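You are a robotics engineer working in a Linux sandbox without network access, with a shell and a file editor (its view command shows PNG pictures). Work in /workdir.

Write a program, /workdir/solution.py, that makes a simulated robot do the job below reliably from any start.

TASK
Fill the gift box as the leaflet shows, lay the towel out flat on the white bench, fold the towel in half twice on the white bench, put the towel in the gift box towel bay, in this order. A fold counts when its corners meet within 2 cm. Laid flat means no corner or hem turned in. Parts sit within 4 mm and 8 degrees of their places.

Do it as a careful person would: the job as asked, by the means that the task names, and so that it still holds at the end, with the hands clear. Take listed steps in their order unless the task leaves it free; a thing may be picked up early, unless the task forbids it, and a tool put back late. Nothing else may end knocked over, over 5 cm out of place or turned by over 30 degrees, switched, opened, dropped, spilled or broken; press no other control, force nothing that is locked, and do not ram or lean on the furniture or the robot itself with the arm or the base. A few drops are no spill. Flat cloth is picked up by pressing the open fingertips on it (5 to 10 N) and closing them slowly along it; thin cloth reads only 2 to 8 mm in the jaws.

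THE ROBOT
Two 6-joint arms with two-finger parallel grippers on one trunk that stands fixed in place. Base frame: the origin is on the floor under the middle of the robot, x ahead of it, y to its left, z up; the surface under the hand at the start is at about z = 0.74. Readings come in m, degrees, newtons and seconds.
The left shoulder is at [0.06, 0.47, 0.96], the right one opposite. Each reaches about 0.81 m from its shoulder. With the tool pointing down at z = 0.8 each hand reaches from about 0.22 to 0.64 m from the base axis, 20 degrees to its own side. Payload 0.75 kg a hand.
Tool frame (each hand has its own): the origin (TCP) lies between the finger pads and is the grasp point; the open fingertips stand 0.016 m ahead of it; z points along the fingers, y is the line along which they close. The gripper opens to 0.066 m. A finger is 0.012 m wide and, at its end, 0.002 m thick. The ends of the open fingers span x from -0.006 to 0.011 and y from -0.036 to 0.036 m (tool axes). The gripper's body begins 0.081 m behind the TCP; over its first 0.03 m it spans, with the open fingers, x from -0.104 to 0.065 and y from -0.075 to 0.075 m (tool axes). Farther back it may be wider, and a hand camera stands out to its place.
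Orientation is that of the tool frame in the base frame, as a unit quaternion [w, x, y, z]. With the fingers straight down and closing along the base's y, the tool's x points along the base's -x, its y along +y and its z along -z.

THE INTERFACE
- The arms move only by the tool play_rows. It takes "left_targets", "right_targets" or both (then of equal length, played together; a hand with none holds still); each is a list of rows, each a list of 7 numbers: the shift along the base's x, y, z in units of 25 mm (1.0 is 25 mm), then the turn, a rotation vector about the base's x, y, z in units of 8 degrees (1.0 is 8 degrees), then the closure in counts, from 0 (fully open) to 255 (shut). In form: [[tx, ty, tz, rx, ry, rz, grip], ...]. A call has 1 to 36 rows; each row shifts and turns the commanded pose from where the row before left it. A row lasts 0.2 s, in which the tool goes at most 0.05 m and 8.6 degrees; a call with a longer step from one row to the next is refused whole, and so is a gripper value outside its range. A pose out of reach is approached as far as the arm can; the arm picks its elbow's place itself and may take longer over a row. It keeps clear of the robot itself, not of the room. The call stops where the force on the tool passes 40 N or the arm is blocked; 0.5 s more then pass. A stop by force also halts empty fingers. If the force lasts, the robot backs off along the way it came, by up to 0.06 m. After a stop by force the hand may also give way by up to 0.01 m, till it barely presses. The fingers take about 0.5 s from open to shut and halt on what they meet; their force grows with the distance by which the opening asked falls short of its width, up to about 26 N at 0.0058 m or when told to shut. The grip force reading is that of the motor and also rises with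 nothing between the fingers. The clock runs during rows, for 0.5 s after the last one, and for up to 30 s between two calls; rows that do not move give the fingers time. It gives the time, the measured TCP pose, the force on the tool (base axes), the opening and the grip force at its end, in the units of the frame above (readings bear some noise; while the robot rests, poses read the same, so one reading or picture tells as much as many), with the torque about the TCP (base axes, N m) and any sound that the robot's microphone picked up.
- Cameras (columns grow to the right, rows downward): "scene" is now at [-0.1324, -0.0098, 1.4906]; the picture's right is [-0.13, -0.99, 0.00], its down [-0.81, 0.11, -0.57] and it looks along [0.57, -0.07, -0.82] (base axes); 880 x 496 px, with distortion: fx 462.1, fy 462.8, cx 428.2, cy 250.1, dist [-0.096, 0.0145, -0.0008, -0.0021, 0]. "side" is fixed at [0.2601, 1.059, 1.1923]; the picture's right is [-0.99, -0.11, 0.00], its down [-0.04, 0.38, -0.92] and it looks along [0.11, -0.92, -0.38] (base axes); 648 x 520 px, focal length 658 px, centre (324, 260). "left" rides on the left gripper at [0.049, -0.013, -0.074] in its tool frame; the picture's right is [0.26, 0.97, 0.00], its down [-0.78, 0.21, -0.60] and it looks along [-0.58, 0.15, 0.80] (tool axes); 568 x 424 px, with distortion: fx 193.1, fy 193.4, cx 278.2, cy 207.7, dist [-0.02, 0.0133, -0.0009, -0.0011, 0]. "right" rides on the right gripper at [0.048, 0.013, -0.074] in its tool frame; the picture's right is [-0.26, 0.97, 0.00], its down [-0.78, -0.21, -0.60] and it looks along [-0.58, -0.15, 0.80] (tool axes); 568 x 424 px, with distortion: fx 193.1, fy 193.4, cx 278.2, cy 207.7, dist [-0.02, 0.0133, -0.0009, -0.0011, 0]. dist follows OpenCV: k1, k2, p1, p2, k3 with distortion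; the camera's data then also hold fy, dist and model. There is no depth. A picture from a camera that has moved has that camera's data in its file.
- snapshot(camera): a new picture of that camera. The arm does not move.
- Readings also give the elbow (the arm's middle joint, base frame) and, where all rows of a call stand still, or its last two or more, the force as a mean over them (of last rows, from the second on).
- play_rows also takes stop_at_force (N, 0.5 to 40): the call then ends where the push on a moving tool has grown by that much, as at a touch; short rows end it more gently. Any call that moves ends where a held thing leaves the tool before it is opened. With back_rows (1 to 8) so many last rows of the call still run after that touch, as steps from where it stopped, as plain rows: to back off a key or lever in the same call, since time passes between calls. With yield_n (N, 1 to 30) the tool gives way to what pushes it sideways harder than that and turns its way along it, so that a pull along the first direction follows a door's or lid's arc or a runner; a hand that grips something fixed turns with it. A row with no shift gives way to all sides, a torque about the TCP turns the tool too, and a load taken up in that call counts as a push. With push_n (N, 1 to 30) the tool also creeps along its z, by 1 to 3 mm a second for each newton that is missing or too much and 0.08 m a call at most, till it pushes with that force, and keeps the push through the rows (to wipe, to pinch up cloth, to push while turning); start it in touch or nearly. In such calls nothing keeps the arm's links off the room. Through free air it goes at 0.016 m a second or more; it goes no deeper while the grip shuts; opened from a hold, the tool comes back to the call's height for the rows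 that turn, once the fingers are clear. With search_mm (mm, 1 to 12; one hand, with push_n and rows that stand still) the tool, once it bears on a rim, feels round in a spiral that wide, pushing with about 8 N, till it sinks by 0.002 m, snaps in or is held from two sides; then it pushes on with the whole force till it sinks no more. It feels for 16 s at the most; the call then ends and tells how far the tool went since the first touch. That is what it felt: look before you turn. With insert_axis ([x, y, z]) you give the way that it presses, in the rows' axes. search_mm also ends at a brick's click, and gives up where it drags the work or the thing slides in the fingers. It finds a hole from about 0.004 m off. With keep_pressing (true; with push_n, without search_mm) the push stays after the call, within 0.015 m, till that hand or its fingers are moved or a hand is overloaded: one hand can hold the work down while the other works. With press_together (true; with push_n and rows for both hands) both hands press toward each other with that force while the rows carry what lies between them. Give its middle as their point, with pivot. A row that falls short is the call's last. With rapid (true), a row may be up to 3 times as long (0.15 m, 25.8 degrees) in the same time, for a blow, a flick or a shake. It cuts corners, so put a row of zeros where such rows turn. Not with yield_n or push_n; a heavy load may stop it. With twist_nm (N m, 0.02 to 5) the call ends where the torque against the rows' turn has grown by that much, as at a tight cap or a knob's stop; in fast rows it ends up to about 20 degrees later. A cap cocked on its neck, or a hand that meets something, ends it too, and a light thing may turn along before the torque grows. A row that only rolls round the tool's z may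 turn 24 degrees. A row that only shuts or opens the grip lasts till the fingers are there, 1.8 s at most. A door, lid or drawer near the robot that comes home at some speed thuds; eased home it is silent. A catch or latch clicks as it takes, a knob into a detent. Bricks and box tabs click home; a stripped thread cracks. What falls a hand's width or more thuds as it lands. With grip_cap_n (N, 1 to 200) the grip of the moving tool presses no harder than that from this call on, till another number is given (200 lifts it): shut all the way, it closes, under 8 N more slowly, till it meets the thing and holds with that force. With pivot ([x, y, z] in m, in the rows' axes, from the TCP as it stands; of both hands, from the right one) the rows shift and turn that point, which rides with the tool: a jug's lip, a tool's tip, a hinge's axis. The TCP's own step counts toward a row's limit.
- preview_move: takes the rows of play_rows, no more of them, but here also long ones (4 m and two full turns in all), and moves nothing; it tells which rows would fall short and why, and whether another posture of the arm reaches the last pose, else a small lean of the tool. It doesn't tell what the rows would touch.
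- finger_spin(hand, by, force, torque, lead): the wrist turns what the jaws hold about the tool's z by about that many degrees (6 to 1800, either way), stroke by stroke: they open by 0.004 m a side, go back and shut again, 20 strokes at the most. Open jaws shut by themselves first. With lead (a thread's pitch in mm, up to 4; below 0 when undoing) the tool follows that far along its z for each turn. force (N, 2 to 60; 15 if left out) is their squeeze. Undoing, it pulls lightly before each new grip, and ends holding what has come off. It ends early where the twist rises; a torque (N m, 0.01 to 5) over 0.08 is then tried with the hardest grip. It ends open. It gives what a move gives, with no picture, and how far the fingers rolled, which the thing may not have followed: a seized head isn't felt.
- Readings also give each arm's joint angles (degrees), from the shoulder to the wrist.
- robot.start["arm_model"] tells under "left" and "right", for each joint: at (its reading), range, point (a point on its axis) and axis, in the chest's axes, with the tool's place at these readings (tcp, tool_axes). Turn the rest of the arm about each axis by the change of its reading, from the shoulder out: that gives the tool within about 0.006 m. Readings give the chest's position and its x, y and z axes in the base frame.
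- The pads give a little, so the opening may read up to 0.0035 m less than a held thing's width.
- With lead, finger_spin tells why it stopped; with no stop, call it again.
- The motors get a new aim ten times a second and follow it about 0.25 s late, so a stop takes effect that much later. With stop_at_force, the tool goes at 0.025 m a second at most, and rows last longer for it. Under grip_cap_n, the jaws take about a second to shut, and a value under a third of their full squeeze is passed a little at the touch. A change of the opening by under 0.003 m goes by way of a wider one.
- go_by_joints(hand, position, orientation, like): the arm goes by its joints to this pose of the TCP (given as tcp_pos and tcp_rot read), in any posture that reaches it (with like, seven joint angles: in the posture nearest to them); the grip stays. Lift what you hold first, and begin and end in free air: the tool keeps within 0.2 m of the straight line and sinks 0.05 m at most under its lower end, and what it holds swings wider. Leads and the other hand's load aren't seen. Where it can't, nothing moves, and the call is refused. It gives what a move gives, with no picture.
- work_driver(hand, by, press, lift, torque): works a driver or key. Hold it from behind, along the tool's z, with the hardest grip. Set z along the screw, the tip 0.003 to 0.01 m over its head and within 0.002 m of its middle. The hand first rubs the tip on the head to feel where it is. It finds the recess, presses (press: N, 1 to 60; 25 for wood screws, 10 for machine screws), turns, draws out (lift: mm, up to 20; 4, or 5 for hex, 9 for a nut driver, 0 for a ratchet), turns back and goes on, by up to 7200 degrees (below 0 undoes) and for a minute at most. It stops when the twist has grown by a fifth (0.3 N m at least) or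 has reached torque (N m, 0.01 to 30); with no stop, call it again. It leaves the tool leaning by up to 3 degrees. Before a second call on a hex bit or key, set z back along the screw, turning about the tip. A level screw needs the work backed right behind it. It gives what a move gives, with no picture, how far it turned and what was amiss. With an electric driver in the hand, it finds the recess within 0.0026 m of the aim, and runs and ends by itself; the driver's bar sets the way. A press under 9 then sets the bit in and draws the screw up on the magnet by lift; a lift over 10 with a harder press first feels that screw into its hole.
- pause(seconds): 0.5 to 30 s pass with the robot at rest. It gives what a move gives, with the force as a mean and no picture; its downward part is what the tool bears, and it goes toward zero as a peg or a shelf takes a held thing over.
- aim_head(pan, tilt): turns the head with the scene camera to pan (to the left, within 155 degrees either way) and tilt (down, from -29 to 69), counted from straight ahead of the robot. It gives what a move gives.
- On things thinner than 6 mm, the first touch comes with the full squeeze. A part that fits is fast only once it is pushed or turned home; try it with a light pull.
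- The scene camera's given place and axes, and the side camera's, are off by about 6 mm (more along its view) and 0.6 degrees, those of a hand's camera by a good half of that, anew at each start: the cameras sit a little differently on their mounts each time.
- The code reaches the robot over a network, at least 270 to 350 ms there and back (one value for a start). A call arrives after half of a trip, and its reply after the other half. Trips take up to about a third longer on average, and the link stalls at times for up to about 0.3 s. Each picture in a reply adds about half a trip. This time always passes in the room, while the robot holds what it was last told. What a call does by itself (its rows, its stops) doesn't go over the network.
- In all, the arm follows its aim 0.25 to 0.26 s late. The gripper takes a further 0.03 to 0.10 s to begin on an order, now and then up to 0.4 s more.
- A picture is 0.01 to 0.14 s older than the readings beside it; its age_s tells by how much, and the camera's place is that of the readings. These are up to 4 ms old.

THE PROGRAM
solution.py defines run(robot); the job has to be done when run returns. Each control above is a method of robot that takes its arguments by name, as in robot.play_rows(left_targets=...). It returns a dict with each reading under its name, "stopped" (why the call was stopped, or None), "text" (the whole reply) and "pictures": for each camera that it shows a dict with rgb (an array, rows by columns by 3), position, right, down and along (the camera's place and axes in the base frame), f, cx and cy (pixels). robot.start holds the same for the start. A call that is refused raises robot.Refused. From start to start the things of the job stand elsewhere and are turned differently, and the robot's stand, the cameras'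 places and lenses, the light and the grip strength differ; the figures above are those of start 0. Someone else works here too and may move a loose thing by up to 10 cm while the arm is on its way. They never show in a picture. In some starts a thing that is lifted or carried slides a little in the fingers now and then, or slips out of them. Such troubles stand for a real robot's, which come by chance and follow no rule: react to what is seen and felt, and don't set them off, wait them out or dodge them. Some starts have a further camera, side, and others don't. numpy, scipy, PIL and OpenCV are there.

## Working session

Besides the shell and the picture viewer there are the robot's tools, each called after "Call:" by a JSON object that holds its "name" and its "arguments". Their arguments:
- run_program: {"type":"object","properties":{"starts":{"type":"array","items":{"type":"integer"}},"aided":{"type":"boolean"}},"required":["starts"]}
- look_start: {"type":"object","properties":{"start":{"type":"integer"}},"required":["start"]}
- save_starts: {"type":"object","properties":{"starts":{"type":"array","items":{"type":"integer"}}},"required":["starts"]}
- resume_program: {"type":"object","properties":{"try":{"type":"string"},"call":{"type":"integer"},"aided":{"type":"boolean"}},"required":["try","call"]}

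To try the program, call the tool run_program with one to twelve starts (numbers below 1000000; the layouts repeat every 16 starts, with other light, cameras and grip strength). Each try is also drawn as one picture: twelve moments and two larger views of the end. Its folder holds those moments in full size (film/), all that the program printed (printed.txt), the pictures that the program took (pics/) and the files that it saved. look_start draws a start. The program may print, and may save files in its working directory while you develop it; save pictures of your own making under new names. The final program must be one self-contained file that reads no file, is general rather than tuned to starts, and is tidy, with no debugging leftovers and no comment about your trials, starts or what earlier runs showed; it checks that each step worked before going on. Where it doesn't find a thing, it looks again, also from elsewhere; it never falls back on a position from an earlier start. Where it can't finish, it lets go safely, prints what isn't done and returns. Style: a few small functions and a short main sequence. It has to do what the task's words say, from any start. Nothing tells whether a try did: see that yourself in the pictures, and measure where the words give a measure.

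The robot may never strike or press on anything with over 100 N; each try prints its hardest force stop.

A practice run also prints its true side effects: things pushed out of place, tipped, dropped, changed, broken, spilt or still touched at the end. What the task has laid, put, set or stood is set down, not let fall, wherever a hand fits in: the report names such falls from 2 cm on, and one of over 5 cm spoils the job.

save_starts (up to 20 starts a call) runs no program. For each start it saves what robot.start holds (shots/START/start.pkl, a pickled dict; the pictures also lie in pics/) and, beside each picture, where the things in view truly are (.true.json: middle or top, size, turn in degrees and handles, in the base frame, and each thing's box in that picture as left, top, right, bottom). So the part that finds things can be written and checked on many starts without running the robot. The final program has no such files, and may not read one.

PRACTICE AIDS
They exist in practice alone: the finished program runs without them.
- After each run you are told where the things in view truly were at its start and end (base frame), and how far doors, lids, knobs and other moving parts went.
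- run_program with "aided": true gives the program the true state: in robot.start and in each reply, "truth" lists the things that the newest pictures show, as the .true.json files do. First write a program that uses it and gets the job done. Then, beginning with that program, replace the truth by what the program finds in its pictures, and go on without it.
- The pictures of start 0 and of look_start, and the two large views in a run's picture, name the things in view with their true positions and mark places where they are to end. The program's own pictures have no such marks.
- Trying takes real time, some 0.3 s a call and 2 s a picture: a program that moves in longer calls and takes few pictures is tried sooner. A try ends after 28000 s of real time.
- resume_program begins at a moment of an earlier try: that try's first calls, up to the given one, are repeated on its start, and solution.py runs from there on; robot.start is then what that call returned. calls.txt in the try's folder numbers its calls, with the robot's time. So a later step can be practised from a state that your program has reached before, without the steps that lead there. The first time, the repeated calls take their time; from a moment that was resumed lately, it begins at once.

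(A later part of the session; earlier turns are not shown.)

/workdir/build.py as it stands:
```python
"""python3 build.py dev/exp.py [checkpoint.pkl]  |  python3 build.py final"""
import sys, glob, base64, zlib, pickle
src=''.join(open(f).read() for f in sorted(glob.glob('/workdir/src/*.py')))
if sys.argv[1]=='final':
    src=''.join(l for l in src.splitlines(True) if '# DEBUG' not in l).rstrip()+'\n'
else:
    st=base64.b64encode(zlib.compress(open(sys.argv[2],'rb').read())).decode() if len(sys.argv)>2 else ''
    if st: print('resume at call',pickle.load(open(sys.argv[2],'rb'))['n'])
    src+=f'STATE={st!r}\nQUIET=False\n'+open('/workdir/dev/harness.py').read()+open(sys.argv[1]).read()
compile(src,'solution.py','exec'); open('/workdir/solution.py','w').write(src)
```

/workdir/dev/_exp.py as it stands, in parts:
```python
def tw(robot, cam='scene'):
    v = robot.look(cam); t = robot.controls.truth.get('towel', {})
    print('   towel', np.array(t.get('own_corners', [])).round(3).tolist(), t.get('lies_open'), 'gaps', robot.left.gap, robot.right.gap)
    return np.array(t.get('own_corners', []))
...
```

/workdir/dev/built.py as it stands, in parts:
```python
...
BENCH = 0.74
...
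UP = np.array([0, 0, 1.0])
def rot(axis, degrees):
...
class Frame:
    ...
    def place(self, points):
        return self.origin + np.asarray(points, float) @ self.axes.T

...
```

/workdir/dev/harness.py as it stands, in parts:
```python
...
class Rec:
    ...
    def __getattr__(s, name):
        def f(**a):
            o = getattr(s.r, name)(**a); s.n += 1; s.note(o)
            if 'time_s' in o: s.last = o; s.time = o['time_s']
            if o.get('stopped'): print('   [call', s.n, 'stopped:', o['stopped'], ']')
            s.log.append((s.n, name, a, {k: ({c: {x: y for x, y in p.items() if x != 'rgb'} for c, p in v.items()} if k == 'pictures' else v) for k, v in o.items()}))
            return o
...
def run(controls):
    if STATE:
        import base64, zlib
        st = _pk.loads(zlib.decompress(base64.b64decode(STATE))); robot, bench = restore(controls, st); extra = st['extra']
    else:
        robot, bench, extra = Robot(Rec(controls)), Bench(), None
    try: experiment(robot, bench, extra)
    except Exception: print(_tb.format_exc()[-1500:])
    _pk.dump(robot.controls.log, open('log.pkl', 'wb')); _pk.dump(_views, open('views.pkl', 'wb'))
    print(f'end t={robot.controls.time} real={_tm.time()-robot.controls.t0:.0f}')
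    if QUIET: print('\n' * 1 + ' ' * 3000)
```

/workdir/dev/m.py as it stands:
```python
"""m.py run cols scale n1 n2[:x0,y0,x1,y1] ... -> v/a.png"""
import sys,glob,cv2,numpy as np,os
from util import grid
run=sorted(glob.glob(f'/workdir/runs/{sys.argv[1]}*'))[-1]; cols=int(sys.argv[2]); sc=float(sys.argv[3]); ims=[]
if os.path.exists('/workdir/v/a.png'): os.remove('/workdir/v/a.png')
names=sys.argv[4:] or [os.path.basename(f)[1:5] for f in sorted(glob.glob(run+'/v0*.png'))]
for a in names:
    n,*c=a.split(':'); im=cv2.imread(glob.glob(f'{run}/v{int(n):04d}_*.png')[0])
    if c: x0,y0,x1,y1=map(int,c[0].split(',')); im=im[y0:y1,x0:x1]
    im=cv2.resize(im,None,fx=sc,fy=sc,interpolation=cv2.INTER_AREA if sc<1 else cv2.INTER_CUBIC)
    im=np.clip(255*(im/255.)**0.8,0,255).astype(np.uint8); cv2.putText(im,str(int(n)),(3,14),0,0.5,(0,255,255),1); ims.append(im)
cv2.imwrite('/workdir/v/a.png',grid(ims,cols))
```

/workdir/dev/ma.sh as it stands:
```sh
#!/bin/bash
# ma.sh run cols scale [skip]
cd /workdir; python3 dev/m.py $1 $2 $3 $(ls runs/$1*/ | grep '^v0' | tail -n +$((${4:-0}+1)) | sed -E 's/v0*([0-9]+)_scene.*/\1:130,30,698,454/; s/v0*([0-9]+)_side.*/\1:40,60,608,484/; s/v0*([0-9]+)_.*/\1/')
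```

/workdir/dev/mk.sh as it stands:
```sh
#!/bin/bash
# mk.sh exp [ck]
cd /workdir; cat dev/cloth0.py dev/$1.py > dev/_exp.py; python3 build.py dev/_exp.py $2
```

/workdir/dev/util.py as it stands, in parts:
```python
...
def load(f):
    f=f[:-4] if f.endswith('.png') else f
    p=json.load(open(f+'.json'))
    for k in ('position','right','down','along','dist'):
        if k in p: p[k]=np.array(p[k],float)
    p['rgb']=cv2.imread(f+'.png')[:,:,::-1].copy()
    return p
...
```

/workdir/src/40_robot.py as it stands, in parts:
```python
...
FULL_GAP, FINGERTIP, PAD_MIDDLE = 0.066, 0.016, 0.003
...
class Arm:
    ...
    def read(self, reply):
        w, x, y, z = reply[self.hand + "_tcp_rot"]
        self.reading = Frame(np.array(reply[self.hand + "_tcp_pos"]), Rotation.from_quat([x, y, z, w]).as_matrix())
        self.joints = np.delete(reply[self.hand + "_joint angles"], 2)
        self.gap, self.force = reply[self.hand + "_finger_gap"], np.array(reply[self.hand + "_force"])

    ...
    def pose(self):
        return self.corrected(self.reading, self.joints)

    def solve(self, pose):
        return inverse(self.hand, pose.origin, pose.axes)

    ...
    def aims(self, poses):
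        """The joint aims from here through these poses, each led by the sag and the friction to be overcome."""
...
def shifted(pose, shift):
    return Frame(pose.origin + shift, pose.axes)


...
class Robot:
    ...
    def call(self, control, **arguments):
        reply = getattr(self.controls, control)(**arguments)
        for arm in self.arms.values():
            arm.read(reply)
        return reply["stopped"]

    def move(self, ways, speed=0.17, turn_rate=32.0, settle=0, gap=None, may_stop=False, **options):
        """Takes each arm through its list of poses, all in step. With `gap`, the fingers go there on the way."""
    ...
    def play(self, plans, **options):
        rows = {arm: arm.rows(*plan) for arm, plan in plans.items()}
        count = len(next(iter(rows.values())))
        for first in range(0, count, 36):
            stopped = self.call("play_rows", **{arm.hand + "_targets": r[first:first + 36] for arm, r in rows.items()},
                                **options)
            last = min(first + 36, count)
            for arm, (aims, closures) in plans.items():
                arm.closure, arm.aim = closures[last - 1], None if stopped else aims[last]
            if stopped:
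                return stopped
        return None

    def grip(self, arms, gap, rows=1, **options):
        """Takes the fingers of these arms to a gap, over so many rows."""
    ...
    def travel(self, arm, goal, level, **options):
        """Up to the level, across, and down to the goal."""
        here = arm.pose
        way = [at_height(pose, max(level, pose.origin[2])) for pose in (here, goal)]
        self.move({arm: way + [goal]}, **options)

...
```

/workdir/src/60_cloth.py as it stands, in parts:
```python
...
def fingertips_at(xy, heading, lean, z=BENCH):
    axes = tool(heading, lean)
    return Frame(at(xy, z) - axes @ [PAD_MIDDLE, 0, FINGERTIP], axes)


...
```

Call:
{"name": "resume_program", "arguments": {"try": "018_start0", "call": 216, "aided": true}}

```text
start 0: the program ran to its end; ended at 445 s after 6 calls; force stops 0; side effects: gift tray was pushed out of place; gift towel is still touched; picture: runs/019_start0/film.png
truly, at the start (base frame, m): gift box middle [0.45, -0.369, 0.758], turned -173.0 degrees; shampoo bottle middle [0.556, 0.012, 0.781], turned -158.0 degrees; body wash bottle middle [0.474, -0.049, 0.781], turned 112.0 degrees; lotion bottle middle [0.564, -0.171, 0.781], turned 162.0 degrees; bath oil bottle middle [0.348, 0.114, 0.781], turned 98.0 degrees; bath salt jar middle [0.326, -0.02, 0.766], turned -52.0 degrees; hand cream jar middle [0.459, -0.162, 0.763], turned -168.0 degrees; candle tin middle [0.445, 0.122, 0.761], turned -161.0 degrees; towel middle [0.457, 0.279, 0.773], its own corners [[0.359, 0.289, 0.747], [0.447, 0.339, 0.747], [0.6, 0.235, 0.757], [0.488, 0.351, 0.798]], 23% lying open; white bench top [0.59, -0.08, 0.74], turned -90.0 degrees; gift box towel bay top [0.519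, -0.36, 0.744], turned -173.0 degrees; towel tray middle [0.476, 0.334, 0.751], turned -75.0 degrees
truly, at the end (base frame, m): gift box middle [0.451, -0.366, 0.758], turned -173.0 degrees; shampoo bottle middle [0.335, -0.476, 0.785], turned -163.0 degrees; body wash bottle middle [0.325, -0.414, 0.785], turned 78.0 degrees; lotion bottle middle [0.319, -0.353, 0.785], turned -154.0 degrees; bath oil bottle middle [0.311, -0.29, 0.785], turned 69.0 degrees; bath salt jar middle [0.399, -0.459, 0.77], turned -110.0 degrees; hand cream jar middle [0.388, -0.374, 0.767], turned 170.0 degrees; candle tin middle [0.379, -0.291, 0.765], turned -69.0 degrees; towel middle [0.541, 0.171, 0.748], its own corners [[0.614, 0.423, 0.754], [0.404, 0.294, 0.749], [0.557, -0.087, 0.764], [0.41, 0.052, 0.743]], 61% lying open; white bench top [0.59, -0.08, 0.74], turned -90.0 degrees; gift box towel bay top [0.52, -0.357, 0.744], turned -173.0 degrees; leaflet middle [0.797, -0.179, 0.873], turned -98.0 degrees; towel tray middle [0.76, 0.386, 0.751], turned -90.0 degrees
   [218 left]
   towel [[0.623, 0.423, 0.759], [0.41, 0.296, 0.749], [0.557, -0.087, 0.764], [0.419, 0.047, 0.743]] 0.6 gaps 0.036 0.0022
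  pinch left 0.0 [ 0.   -0.05  6.1 ] [-6.6  2.1  9.3]
   [222 left]
   towel [[0.614, 0.423, 0.754], [0.404, 0.294, 0.749], [0.557, -0.087, 0.764], [0.41, 0.052, 0.743]] 0.61 gaps 0.0 0.0022
Traceback (most recent call last):
  File "solution.py", line 1389, in run
    try: experiment(robot, bench, extra)
         ~~~~~~~~~~^^^^^^^^^^^^^^^^^^^^^
  File "solution.py", line 1440, in experiment
    robot.move({a: [p] for a, p in both(0.55, 1.09, 30).items()}, speed=0.12, settle=3)
    ~~~~~~~~~~^^^^^^^^^^^^^^^^^^^^^^^^^^^^^^^^^^^^^^^^^^^^^^^^^^^^^^^^^^^^^^^^^^^^^^^^^
  File "solution.py", line 666, in move
    raise Trouble(f"a pose is out of the {arm.hand} arm's reach")
<run_path>.Trouble: a pose is out of the right arm's reach

end t=443.6 real=41
```

```bash
cd /workdir && dev/ma.sh 019 4 0.7
```

```text
(no output)
```

View /workdir/v/a.png

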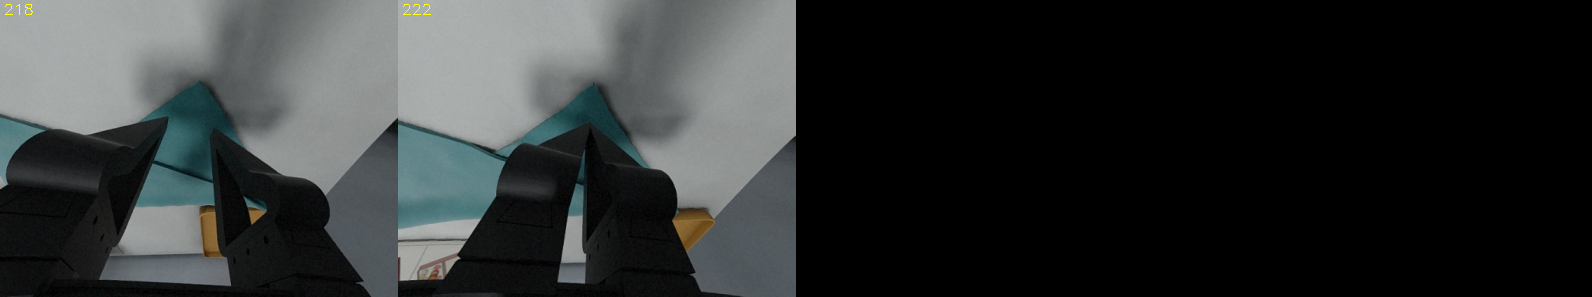

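```bash
cd /workdir && cat > dev/e_t9.py <<'EOF'
def experiment(robot, bench, extra):
    L, R = robot.left, robot.right
    def rows(cl, **o):
        robot.call('play_rows', left_targets=[[0, 0, 0, 0, 0, 0, int(c)] for c in cl], **o); L.closure, L.aim = cl[-1], None
        return f'z {1000 * (L.pose.place([PAD_MIDDLE, 0, FINGERTIP])[2] - BENCH):.1f} F {L.force[2]} gap {L.gap}'
    p = fingertips_at((0.33, 0.2), -19, 0)
    robot.travel(L, shifted(p, 0.008 * UP), BENCH + 0.12, gap=0.036, settle=1)
    print('free', L.force)
    for f in (3, 6, 6, 10): print('bare', f, rows([L.closure] * 5, push_n=f))
    print(robot.controls.last['text'][-600:])
    robot.move({L: [shifted(p, 0.05 * UP)]})
    for gap, force, pre, n, inset in ((0.036, 8, 8, 8, 0.028), (0.036, 8, 8, 20, 0.028), (0.05, 8, 8, 12, 0.035), (0.066, 8, 8, 15, 0.045)):
        c = tw(robot, 'left'); h = -19
        p = fingertips_at(c[1, :2] + [0.0015, -0.003] + inset * rot('z', h)[:2, 0], h, 0)
        robot.travel(L, shifted(p, 0.008 * UP), BENCH + 0.04, gap=gap, settle=1)
        a = rows([L.closure] * pre, push_n=force)
        b = rows(list(np.linspace(L.closure, 255, n)) + [255] * 2, push_n=force)
        robot.move({L: [shifted(p, 0.035 * UP)]}, speed=0.05)
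        print('TEST', gap, force, pre, n, '|', a, '|', b, '| lifted gap', L.gap)
        tw(robot, 'left')
        robot.move({L: [shifted(p, 0.01 * UP)]}, speed=0.05); robot.grip([L], gap); robot.move({L: [shifted(p, 0.05 * UP)]}, speed=0.05)
EOF
dev/mk.sh e_t9 runs/018_start0/ck_crown2.pkl
```

```text
resume at call 216
```

Call:
{"name": "resume_program", "arguments": {"try": "018_start0", "call": 216, "aided": true}}

```text
start 0: the program ran to its end; ended at 460 s after 11 calls; force stops 0; side effects: gift tray was pushed out of place; gift towel is still touched; picture: runs/020_start0/film.png
truly, at the start (base frame, m): gift box middle [0.45, -0.369, 0.758], turned -173.0 degrees; shampoo bottle middle [0.556, 0.012, 0.781], turned -158.0 degrees; body wash bottle middle [0.474, -0.049, 0.781], turned 112.0 degrees; lotion bottle middle [0.564, -0.171, 0.781], turned 162.0 degrees; bath oil bottle middle [0.348, 0.114, 0.781], turned 98.0 degrees; bath salt jar middle [0.326, -0.02, 0.766], turned -52.0 degrees; hand cream jar middle [0.459, -0.162, 0.763], turned -168.0 degrees; candle tin middle [0.445, 0.122, 0.761], turned -161.0 degrees; towel middle [0.457, 0.279, 0.773], its own corners [[0.359, 0.289, 0.747], [0.447, 0.339, 0.747], [0.6, 0.235, 0.757], [0.488, 0.351, 0.798]], 23% lying open; white bench top [0.59, -0.08, 0.74], turned -90.0 degrees; gift box towel bay top [0.519, -0.36, 0.744], turned -173.0 degrees; towel tray middle [0.476, 0.334, 0.751], turned -75.0 degrees
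truly, at the end (base frame, m): gift box middle [0.451, -0.366, 0.758], turned -173.0 degrees; shampoo bottle middle [0.335, -0.476, 0.785], turned -163.0 degrees; body wash bottle middle [0.325, -0.414, 0.785], turned 78.0 degrees; lotion bottle middle [0.319, -0.353, 0.785], turned -154.0 degrees; bath oil bottle middle [0.311, -0.29, 0.785], turned 69.0 degrees; bath salt jar middle [0.399, -0.459, 0.77], turned -110.0 degrees; hand cream jar middle [0.388, -0.374, 0.767], turned 170.0 degrees; candle tin middle [0.379, -0.291, 0.765], turned -69.0 degrees; towel middle [0.543, 0.171, 0.748], its own corners [[0.616, 0.424, 0.755], [0.406, 0.294, 0.749], [0.557, -0.088, 0.763], [0.414, 0.049, 0.743]], 60% lying open; white bench top [0.59, -0.08, 0.74], turned -90.0 degrees; gift box towel bay top [0.52, -0.357, 0.744], turned -173.0 degrees; leaflet middle [0.797, -0.179, 0.873], turned -98.0 degrees; towel tray middle [0.76, 0.386, 0.751], turned -90.0 degrees
free [-0.2  0.1  2. ]
bare 3 z 2.8 F 5.3 gap 0.036
bare 6 z 2.8 F 6.5 gap 0.0357
bare 6 z 2.8 F 10.6 gap 0.0355
bare 10 z 2.8 F 13.4 gap 0.0357
2.9, -0.5, 38.3, 22.6]
left_elbow: [0.1999, 0.3299, 1.1929]
right_tcp_pos: [0.5627, -0.0805, 0.7683]
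right_tcp_rot: [0.155, -0.459, 0.87, 0.09]
right_force: [-2.9, -1.9, 2.0]
right_mean force: [-3.39, -2.11, 1.59]
right_moment: [-0.03, 0.08, 0.04]
right_finger_gap: 0.0022
right_grip_force: 25.4
right_joint angles: [35.3, 59.8, 0.0, 50.5, 10.1, 51.0, -25.4]
right_elbow: [0.2959, -0.3031, 1.0599]
left joints allow a turn about the tool's z of: [190.0, -150.0]
chest position: [-0.0001, 0.0001, 0.96]
chest axes: [[1.0, 0.0, 0.0002], [0.0, 1.0, 0.0], [-0.0002, 0.0, 1.0]]
head pan, tilt: [0.0, 46.1]
   [223 left]
   towel [[0.623, 0.423, 0.759], [0.41, 0.296, 0.749], [0.557, -0.087, 0.764], [0.419, 0.047, 0.743]] 0.6 gaps 0.036 0.0022
   [call 227 stopped: stopped in row 4 (left hand): the held thing left the tool; the commanded pose is now the measured one ]
Traceback (most recent call last):
  File "solution.py", line 1389, in run
    try: experiment(robot, bench, extra)
         ~~~~~~~~~~^^^^^^^^^^^^^^^^^^^^^
  File "solution.py", line 1446, in experiment
    robot.move({L: [shifted(p, 0.035 * UP)]}, speed=0.05)
    ~~~~~~~~~~^^^^^^^^^^^^^^^^^^^^^^^^^^^^^^^^^^^^^^^^^^^
  File "solution.py", line 671, in move
    raise Trouble(f"the move was stopped ({stopped})")
<run_path>.Trouble: the move was stopped (stopped in row 4 (left hand): the held thing left the tool; the commanded pose is now the measured one)

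end t=459.7 real=93
```

```bash
cd /workdir && python3 - <<'EOF'
p='dev/e_t9.py'; s=open(p).read()
s=s.replace("robot.move({L: [shifted(p, 0.035 * UP)]}, speed=0.05)","robot.move({L: [shifted(p, 0.035 * UP)]}, speed=0.05, may_stop=True)")
s=s.replace("robot.move({L: [shifted(p, 0.01 * UP)]}, speed=0.05); ","robot.move({L: [shifted(p, 0.01 * UP)]}, speed=0.05, may_stop=True); ")
a=s.index("    p = fingertips_at((0.33"); b=s.index("    for gap, force")
s=s[:a]+"    robot.travel(L, fingertips_at((0.42, 0.29), -19, 0, BENCH + 0.05), BENCH + 0.12, gap=0.036, settle=1)\n"+s[b:]
s=s.replace("((0.036, 8, 8, 8, 0.028), (0.036, 8, 8, 20, 0.028), (0.05, 8, 8, 12, 0.035), (0.066, 8, 8, 15, 0.045))","((0.036, 8, 8, 20, 0.028), (0.05, 8, 8, 12, 0.035), (0.066, 8, 8, 15, 0.045))")
open(p,'w').write(s)
p='src/40_robot.py'; s=open(p).read()
s=s.replace("None if stopped else aims[last]","arm.solve(arm.reading) if stopped else aims[last]")
open(p,'w').write(s)
p='dev/harness.py'; s=open(p).read()
s=s.replace("'stopped:', o['stopped'], ']'","'stopped:', o['stopped'][:90], ']'").replace("print(_tb.format_exc()[-1500:])","print('\\n'.join(l for l in _tb.format_exc().splitlines() if '^^' not in l and '~~' not in l)[-600:])")
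open(p,'w').write(s)
EOF
dev/mk.sh e_t9 runs/018_start0/ck_crown2.pkl; python3 - <<'EOF'
import pickle
for n,name,a,o in pickle.load(open('/workdir/runs/020_start0/log.pkl','rb'))[-4:]: print(n,o['time_s'],o['left_tcp_pos'],o['left_force'],o['left_finger_gap'],o['left_grip_force'], o['text'][:150].replace('\n',' | '))
EOF
```

```text
resume at call 216
224 447.3 [0.4352, 0.2897, 0.7599] [-4.4, 3.2, 7.8] 0.036 0.0 time_s: 447.3 | left_tcp_pos: [0.4352, 0.2897, 0.7599] | left_tcp_rot: [-0.008, 0.199, 0.98, 0.008] | left_force: [-4.4, 3.2, 7.8] | left_moment: [0.06, 0.16,
225 449.8 [0.4362, 0.289, 0.7592] [-5.1, 1.8, 10.9] 0.036 0.0 time_s: 449.8 | left_tcp_pos: [0.4362, 0.289, 0.7592] | left_tcp_rot: [-0.007, 0.199, 0.98, 0.008] | left_force: [-5.1, 1.8, 10.9] | left_mean force: [-6.43, 
226 458.0 [0.4389, 0.2883, 0.7597] [-5.3, 2.8, 11.0] 0.0045 3.8 time_s: 458.0 | left_tcp_pos: [0.4389, 0.2883, 0.7597] | left_tcp_rot: [-0.005, 0.197, 0.98, 0.008] | left_force: [-5.3, 2.8, 11.0] | left_mean force: [-6.59,
227 459.7 [0.437, 0.2879, 0.7749] [-2.6, 0.4, 3.6] 0.0 20.0 time_s: 459.7 | left_tcp_pos: [0.437, 0.2879, 0.7749] | left_tcp_rot: [-0.009, 0.196, 0.981, 0.006] | left_force: [-2.6, 0.4, 3.6] | left_moment: [0.06, 0.11,
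```

Call:
{"name": "resume_program", "arguments": {"try": "018_start0", "call": 216, "aided": true}}

```text
start 0: the program ran to its end; ended at 501 s after 28 calls; force stops 0; side effects: gift tray was pushed out of place; gift towel is still touched; picture: runs/021_start0/film.png
truly, at the start (base frame, m): gift box middle [0.45, -0.369, 0.758], turned -173.0 degrees; shampoo bottle middle [0.556, 0.012, 0.781], turned -158.0 degrees; body wash bottle middle [0.474, -0.049, 0.781], turned 112.0 degrees; lotion bottle middle [0.564, -0.171, 0.781], turned 162.0 degrees; bath oil bottle middle [0.348, 0.114, 0.781], turned 98.0 degrees; bath salt jar middle [0.326, -0.02, 0.766], turned -52.0 degrees; hand cream jar middle [0.459, -0.162, 0.763], turned -168.0 degrees; candle tin middle [0.445, 0.122, 0.761], turned -161.0 degrees; towel middle [0.457, 0.279, 0.773], its own corners [[0.359, 0.289, 0.747], [0.447, 0.339, 0.747], [0.6, 0.235, 0.757], [0.488, 0.351, 0.798]], 23% lying open; white bench top [0.59, -0.08, 0.74], turned -90.0 degrees; gift box towel bay top [0.519, -0.36, 0.744], turned -173.0 degrees; towel tray middle [0.476, 0.334, 0.751], turned -75.0 degrees
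truly, at the end (base frame, m): gift box middle [0.451, -0.366, 0.758], turned -173.0 degrees; shampoo bottle middle [0.335, -0.476, 0.785], turned -163.0 degrees; body wash bottle middle [0.325, -0.414, 0.785], turned 78.0 degrees; lotion bottle middle [0.319, -0.353, 0.785], turned -154.0 degrees; bath oil bottle middle [0.311, -0.29, 0.785], turned 69.0 degrees; bath salt jar middle [0.399, -0.459, 0.77], turned -110.0 degrees; hand cream jar middle [0.388, -0.374, 0.767], turned 170.0 degrees; candle tin middle [0.379, -0.291, 0.765], turned -69.0 degrees; towel middle [0.537, 0.171, 0.748], its own corners [[0.595, 0.421, 0.743], [0.402, 0.295, 0.746], [0.555, -0.085, 0.762], [0.403, 0.057, 0.743]], 62% lying open; white bench top [0.59, -0.08, 0.74], turned -90.0 degrees; gift box towel bay top [0.52, -0.357, 0.744], turned -173.0 degrees; leaflet middle [0.797, -0.179, 0.873], turned -98.0 degrees; towel tray middle [0.76, 0.386, 0.751], turned -90.0 degrees
   [218 left]
   towel [[0.623, 0.423, 0.759], [0.41, 0.296, 0.749], [0.557, -0.087, 0.764], [0.419, 0.047, 0.743]] 0.6 gaps 0.036 0.0022
TEST 0.036 8 8 20 | z 5.7 F 10.7 gap 0.036 | z 5.7 F 10.1 gap 0.0013 | lifted gap 0.0
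   [223 left]
   towel [[0.617, 0.423, 0.756], [0.407, 0.294, 0.749], [0.557, -0.087, 0.763], [0.414, 0.048, 0.743]] 0.6 gaps 0.0 0.0022
   [227 left]
   towel [[0.617, 0.423, 0.756], [0.41, 0.296, 0.748], [0.557, -0.088, 0.763], [0.414, 0.048, 0.743]] 0.6 gaps 0.036 0.0022
TEST 0.05 8 8 12 | z 5.6 F 10.3 gap 0.0499 | z 5.6 F 10.2 gap 0.0038 | lifted gap 0.0037
   [232 left]
   towel [[0.606, 0.423, 0.75], [0.414, 0.29, 0.784], [0.557, -0.087, 0.762], [0.409, 0.054, 0.743]] 0.59 gaps 0.0037 0.0022
   [236 left]
   towel [[0.608, 0.422, 0.749], [0.406, 0.297, 0.748], [0.557, -0.087, 0.762], [0.408, 0.054, 0.743]] 0.61 gaps 0.0502 0.0022
TEST 0.066 8 8 15 | z 5.9 F 10.8 gap 0.0659 | z 6.0 F 10.2 gap 0.0045 | lifted gap 0.0045
   [241 left]
   towel [[0.59, 0.421, 0.743], [0.416, 0.287, 0.794], [0.554, -0.084, 0.762], [0.405, 0.062, 0.743]] 0.57 gaps 0.0045 0.0022
end t=501.3 real=178
```

```bash
cd /workdir && python3 dev/m.py 021 4 1.0 223:130,40,430,280 232:130,40,430,280 236:130,40,430,280 241:130,40,430,280
```

```text
(no output)
```

View /workdir/v/a.png

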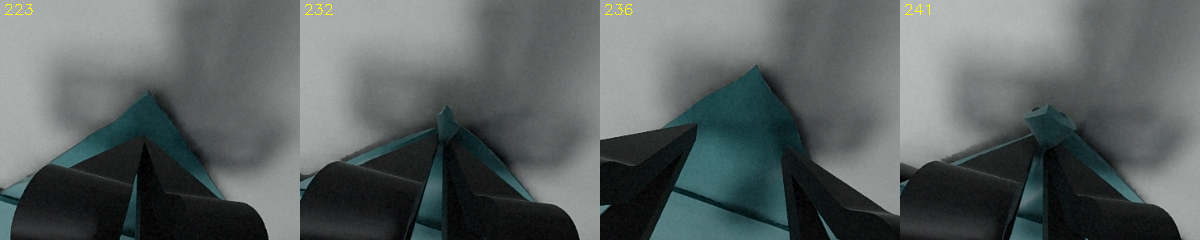

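```bash
cd /workdir && ls && wc -l src/*.py dev/*.py && cat src/00_head.py src/05_job.py src/10_geometry.py src/20_view.py
```

```text
build.py
dev
pics
runs
shots
solution.py
src
start0
v
    11 src/00_head.py
    45 src/05_job.py
    89 src/10_geometry.py
   157 src/20_view.py
   250 src/30_things.py
   203 src/40_robot.py
   190 src/45_bench.py
   207 src/50_parts.py
    96 src/60_cloth.py
    87 src/65_hang.py
    51 dev/_exp.py
    50 dev/base0.py
  1138 dev/built.py
    35 dev/cloth0.py
    29 dev/e_id.py
    17 dev/e_items.py
    16 dev/e_t1.py
    20 dev/e_t2.py
    11 dev/e_t3.py
    11 dev/e_t4.py
    17 dev/e_t5.py
    11 dev/e_t6.py
    16 dev/e_t7.py
    23 dev/e_t8.py
    16 dev/e_t9.py
    74 dev/fit_box.py
    24 dev/fit_err.py
    39 dev/fit_fingers.py
    20 dev/fit_play.py
    56 dev/harness.py
    28 dev/lib.py
    12 dev/m.py
    11 dev/t1.py
    29 dev/t2.py
     7 dev/t3.py
    12 dev/t4.py
    16 dev/t5.py
    11 dev/t6.py
    13 dev/t_scene.py
    32 dev/util.py
  3180 total
"""Fills the gift box, lays the towel flat, folds it twice and puts it in the box's towel bay."""
import functools
import itertools
import math
from dataclasses import dataclass

import cv2
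import numpy as np
from scipy.optimize import least_squares
from scipy.spatial.transform import Rotation

# ---------------------------------------------------------------- the things of the job

BENCH = 0.74
BOX_HALF, BOX_HEIGHT, BOX_WALL = (0.165, 0.133), 0.036, 0.0035
BOX_FLOOR, INSERT_TOP, DIVIDER = 0.005, 0.024, (0.0215, 0.026)
BAY_MIDDLE = np.array([-0.07, 0.0, BOX_FLOOR])
TRAY_HALF, TRAY_HEIGHT = (0.135, 0.105), 0.022
BOX_COLOUR, TRAY_COLOUR, TOWEL_COLOUR = (1, 14, 0.38), (34, 7, 0.45), (186, 18, 0.22)


@dataclass(frozen=True)
class Kind:
    """A part: its colour, its sections (radius, from, to), the height it is held at and its pocket in the box."""
    name: str
    colour: tuple
    sections: tuple
    held_at: float
    pocket: tuple

    @property
    def radius(self):
        return self.sections[0][0]

    @property
    def height(self):
        return self.sections[-1][2]


BOTTLE = ((0.015, 0.0, 0.058), (0.0105, 0.066, 0.082))
LEAFLET = (  # in the leaflet's order; pockets in the box's axes, x from the towel bay toward the pockets
    Kind("body wash bottle", (131, 25, 0.22), BOTTLE, 0.052, (0.130, 0.031)),
    Kind("shampoo bottle", (212, 12, 0.36), BOTTLE, 0.052, (0.130, 0.093)),
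    Kind("bath oil bottle", (46, 7, 0.40), BOTTLE, 0.052, (0.130, -0.093)),
    Kind("lotion bottle", (341, 11, 0.20), BOTTLE, 0.052, (0.130, -0.031)),
    Kind("candle tin", (25, 5.5, 0.50), ((0.023, 0.0, 0.042),), 0.034, (0.062, -0.085)),
    Kind("hand cream jar", None, ((0.021, 0.0, 0.046),), 0.036, (0.062, 0.0)),
    Kind("bath salt jar", (261, 20, 0.25), ((0.021, 0.0, 0.052),), 0.042, (0.062, 0.085)),
)
POCKET_PLAY = 0.001


class Trouble(Exception):
    """A step could not be done."""


# ---------------------------------------------------------------- geometry of the arms

SIDE = {"left": 1.0, "right": -1.0}
UPPER_ARM, UPPER_ARM_BEND, FOREARM, WRIST_TO_TCP = 0.30594, 11.31, 0.3, 0.2
JOINT_RANGE = np.array([[-170, 170], [-95, 67.5], [14, 168], [-160, 160], [-98, 120], [-168, 168]])
FLANGE = np.array([[0, 0, 1.0], [0, 1, 0], [-1, 0, 0]])
UP = np.array([0, 0, 1.0])


def rot(axis, degrees):
    c, s = math.cos(math.radians(degrees)), math.sin(math.radians(degrees))
    if axis == "x":
        return np.array([[1, 0, 0], [0, c, -s], [0, s, c]])
    if axis == "y":
        return np.array([[c, 0, s], [0, 1, 0], [-s, 0, c]])
    return np.array([[c, -s, 0], [s, c, 0], [0, 0, 1]])


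def turned(rotvec_degrees):
    return cv2.Rodrigues(np.radians(np.asarray(rotvec_degrees, float)))[0]


def turn_between(a, b):
    """The rotation vector, in degrees and base axes, that takes orientation a to b."""
    return np.degrees(Rotation.from_matrix(b @ a.T).as_rotvec())


def unit(v):
    return v / np.maximum(np.linalg.norm(v, axis=-1, keepdims=True), 1e-12)


def length(v):
    return float(np.linalg.norm(v))


def bearing(v):
    return math.degrees(math.atan2(v[1], v[0]))


def wrap(degrees, period=360):
    return (degrees + period / 2) % period - period / 2


def at(xy, z):
    return np.array([xy[0], xy[1], z], float)


def tool(heading, lean=0.0, roll=0.0):
    """Fingers down, leaning toward `heading`; with no roll they close level and across it."""
    return rot("z", heading) @ rot("y", -lean) @ np.diag([-1.0, 1, -1]) @ rot("z", roll)


def shoulder(hand):
    return np.array([0.06, 0.47 * SIDE[hand], 0.96])


def forward(hand, q):
    """The tool's position and orientation at the six joint angles q."""
    mirror = -SIDE[hand]
    waist = rot("z", mirror * q[0])
    elbow = shoulder(hand) + UPPER_ARM * (waist @ rot("y", q[1] + UPPER_ARM_BEND))[:, 2]
    forearm = waist @ rot("y", q[1] + q[2] - 90)
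    flange = forearm @ rot("x", mirror * q[3]) @ rot("y", q[4]) @ rot("x", mirror * q[5])
    return elbow + FOREARM * forearm[:, 0] + WRIST_TO_TCP * flange[:, 0], flange @ FLANGE


def inverse(hand, position, orientation):
    """The joint angles for a tool pose; a pose too far away gives the stretched arm."""
    mirror = -SIDE[hand]
    wrist = position - WRIST_TO_TCP * orientation[:, 2] - shoulder(hand)
    span = min(length(wrist), UPPER_ARM + FOREARM - 1e-6)
    at_shoulder = math.acos((UPPER_ARM ** 2 + span ** 2 - FOREARM ** 2) / (2 * UPPER_ARM * span))
    at_elbow = math.acos((UPPER_ARM ** 2 + FOREARM ** 2 - span ** 2) / (2 * UPPER_ARM * FOREARM))
    lift = math.degrees(math.atan2(length(wrist[:2]), wrist[2]) - at_shoulder) - UPPER_ARM_BEND
    elbow = 180 - math.degrees(at_elbow) + UPPER_ARM_BEND
    w = (rot("z", bearing(wrist)) @ rot("y", lift + elbow - 90)).T @ orientation @ FLANGE.T
    twist, roll = bearing((-w[2, 0], w[1, 0])), bearing((w[0, 2], w[0, 1]))
    bend = math.degrees(math.acos(max(-1.0, min(1.0, w[0, 0]))))
    if abs(twist) > 120:
        twist, bend, roll = wrap(twist + 180), -bend, wrap(roll + 180)
    return np.array([mirror * bearing(wrist), lift, elbow, mirror * twist, bend, mirror * roll])


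def joint_margin(hand, position, orientation):
    """Degrees left to the nearest joint limit; below zero, the pose is out of reach."""
    q = inverse(hand, position, orientation)
    return min((q - JOINT_RANGE[:, 0]).min(), (JOINT_RANGE[:, 1] - q).min())


# ---------------------------------------------------------------- pictures

class View:
    """A picture with its camera; `axes` holds the picture's right, down and viewing direction as columns."""

    def __init__(self, picture):
        self.rgb = np.asarray(picture["rgb"])
        self.eye = np.array(picture["position"], float)
        self.axes = np.array([picture["right"], picture["down"], picture["along"]], float).T
        self.given = (self.eye, self.axes)
        self.lens = np.array([[picture["f"], 0, picture["cx"]],
                              [0, picture.get("fy", picture["f"]), picture["cy"]], [0, 0, 1.0]])
        self.dist = np.array(picture.get("dist", np.zeros(5)), float)

    def project(self, points):
        c = (np.asarray(points, float) - self.eye) @ self.axes
        depth = np.maximum(c[..., 2], 1e-3)
        x, y = c[..., 0] / depth, c[..., 1] / depth
        k1, k2, p1, p2, _ = self.dist
        r2 = np.minimum(x * x + y * y, 4.0)
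        gain = 1 + k1 * r2 + k2 * r2 * r2
        u = x * gain + 2 * p1 * x * y + p2 * (r2 + 2 * x * x)
        v = y * gain + p1 * (r2 + 2 * y * y) + 2 * p2 * x * y
        return np.stack([self.lens[0, 0] * u + self.lens[0, 2], self.lens[1, 1] * v + self.lens[1, 2]], -1)

    def rays(self, pixels):
        flat = cv2.undistortPoints(np.asarray(pixels, float).reshape(-1, 1, 2), self.lens, self.dist)[:, 0]
        return unit(np.c_[flat, np.ones(len(flat))] @ self.axes.T).reshape(np.shape(pixels)[:-1] + (3,))

    def on_level(self, pixels, z):
        rays = self.rays(pixels)
        return self.eye + rays * ((z - self.eye[2]) / np.minimum(rays[..., 2:], -1e-3))

    def sample(self, image, pixels, outside=0.0):
        """The image's values at these pixels, interpolated."""
        flat = np.clip(np.asarray(pixels, np.float32).reshape(-1, 2), -9, 9999)
        grid = np.pad(flat, ((0, -len(flat) % 1024), (0, 0))).reshape(-1, 1024, 2)
        values = cv2.remap(image.astype(np.float32, copy=False), grid, None, cv2.INTER_LINEAR,
                           borderValue=(outside,) * 4)
        return values.reshape((-1,) + image.shape[2:])[:len(flat)].reshape(np.shape(pixels)[:-1] + image.shape[2:])

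    def covered_by(self, *bodies):
        """The mask of what the convex hulls of these point sets hide."""
        mask = np.zeros(self.rgb.shape[:2], np.uint8)
        for points in bodies:
            ahead = points[(points - self.eye) @ self.axes[:, 2] > 0.01]
            if len(ahead) > 2:
                hull = cv2.convexHull(np.clip(self.project(ahead), -3000, 3000).round().astype(np.int32))
                cv2.fillConvexPoly(mask, hull, 1)
        return mask > 0

    def colours(self):
        """The smoothed picture, balanced so that the lit bench is 1 in each channel."""
        smooth = cv2.GaussianBlur(self.rgb.astype(np.float32), (0, 0), 0.7)
        pixels = smooth[::3, ::3].reshape(-1, 3)
        plain = pixels[pixels.min(1) > 0.68 * pixels.max(1)]
        level = plain.min(1)
        white = np.median(plain[level >= np.percentile(level, 80)], axis=0) if len(plain) else smooth.max((0, 1))
        return smooth / np.maximum(white, 1).astype(np.float32)

    def hsv(self):
        return cv2.cvtColor(cv2.GaussianBlur(self.colours, (0, 0), 0.6), cv2.COLOR_RGB2HSV)

    def likeness(self, colour):
        """From 0 to 1, how much each pixel has the colour (hue, hue tolerance, least saturation)."""
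        hue, tolerance, saturation = colour
        h, s, v = np.moveaxis(self.hsv, -1, 0)
        return (np.clip(2 - 2 * np.abs(wrap(h - hue)) / (1.33 * tolerance), 0, 1)
                * np.clip(2.5 * s / saturation - 2, 0, 1) * np.clip((s * v - 0.04) / 0.03, 0, 1))

    def robot_mask(self):
        """The robot's own black parts."""
        dark = (self.hsv[..., 2] < 0.36) & (self.hsv[..., 1] * self.hsv[..., 2] < 0.06)
        return grown(opened(dark, 3), 2)


def disc(radius):
    return cv2.getStructuringElement(cv2.MORPH_ELLIPSE, (2 * radius + 1,) * 2)


def grown(mask, radius):
    return cv2.dilate(mask.astype(np.uint8), disc(radius)) > 0


def opened(mask, radius):
    return cv2.morphologyEx(mask.astype(np.uint8), cv2.MORPH_OPEN, disc(radius)) > 0


def closed(mask, radius):
    return cv2.morphologyEx(mask.astype(np.uint8), cv2.MORPH_CLOSE, disc(radius)) > 0


def blobs(mask, least=1):
    """The mask's connected parts, the largest first."""
    count, labels, stats, _ = cv2.connectedComponentsWithStats(mask.astype(np.uint8))
    order = sorted(range(1, count), key=lambda k: -stats[k, cv2.CC_STAT_AREA])
    return [labels == k for k in order[:12] if stats[k, cv2.CC_STAT_AREA] >= least]


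def pixels_of(mask):
    return np.argwhere(mask)[:, ::-1].astype(float)


def image_normals(view, points, tangents, outward):
    """Where outline points fall in the picture, and the outline's outward normals there."""
    pixels = view.project(points)
    normals = unit((view.project(points + 1e-4 * tangents) - pixels)[..., ::-1] * [-1, 1])
    sign = np.sign(((view.project(points + 1e-4 * outward) - pixels) * normals).sum(-1, keepdims=True))
    return pixels, normals * sign


def find_edges(view, image, outline, reach, hidden, least):
    """Looks across a model outline for edges: in a grey image brighter outside, in a colour image of any kind.

    Returns the edge pixels, their normals and which of them are trustworthy."""
    pixels, normals = image_normals(view, *outline)
    steps = np.arange(-reach - 1.5, reach + 1.6, 0.5)
    profile = view.sample(image, pixels[:, None] + steps[:, None] * normals[:, None], np.nan)
    rise = profile[:, 4:] - profile[:, :-4]
    rise = np.nan_to_num(np.linalg.norm(rise, axis=2) if rise.ndim == 3 else rise)
    steps, rows = steps[2:-2], np.arange(len(pixels))
    peak = 1 + np.argmax((rise * np.exp(-0.5 * (steps / reach) ** 2))[:, 1:-1], 1)
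    before, best, after = rise[rows, peak - 1], rise[rows, peak], rise[rows, peak + 1]
    shift = np.clip(0.5 * (before - after) / np.minimum(before - 2 * best + after, -1e-6), -1, 1)
    edges = pixels + (steps[peak] + 0.5 * shift)[:, None] * normals
    good = (best > least) & np.isfinite(profile.reshape(len(pixels), -1)).all(1)
    return edges, normals, good & (view.sample(hidden, edges, 1.0) + view.sample(hidden, pixels, 1.0) == 0)


def fit_outline(view, image, outline_at, spread, reaches, hidden, least):
    """Fits the parameters of outline_at(x, x0) to the edges; `spread` is their prior about zero.

    The outline is laid out at x0 and carried along to x. Returns x, the share of the visible outline
    that lies on an edge, and the edges found (index, pixel, normal)."""
    x, spread = np.zeros(len(spread)), np.asarray(spread, float)
    for reach in reaches:
        start = x.copy()
        edges, normals, good = find_edges(view, image, outline_at(x, start), reach, hidden, least)

        def misses(y):
            return ((view.project(outline_at(y, start)[0][good]) - edges[good]) * normals[good]).sum(1)

        for _ in range(3):
            miss = misses(x)
            slopes = np.stack([(misses(x + step) - miss) / 0.01 for step in 0.01 * np.diag(spread)], 1)
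            weight = 1 / (1 + (4 * miss / reach) ** 2)
            x = x - spread * np.linalg.solve((slopes.T * weight) @ slopes + np.eye(len(x)),
                                             slopes.T @ (weight * miss) + x / spread)
    on_edge = np.flatnonzero(good)[np.abs(misses(x)) < 1.0]
    points = outline_at(x, start)[0]
    visible = np.count_nonzero(view.sample(hidden, view.project(points), 1.0) == 0)
    return x, len(on_edge) / max(visible, 12), (points[on_edge], edges[on_edge], normals[on_edge])
```

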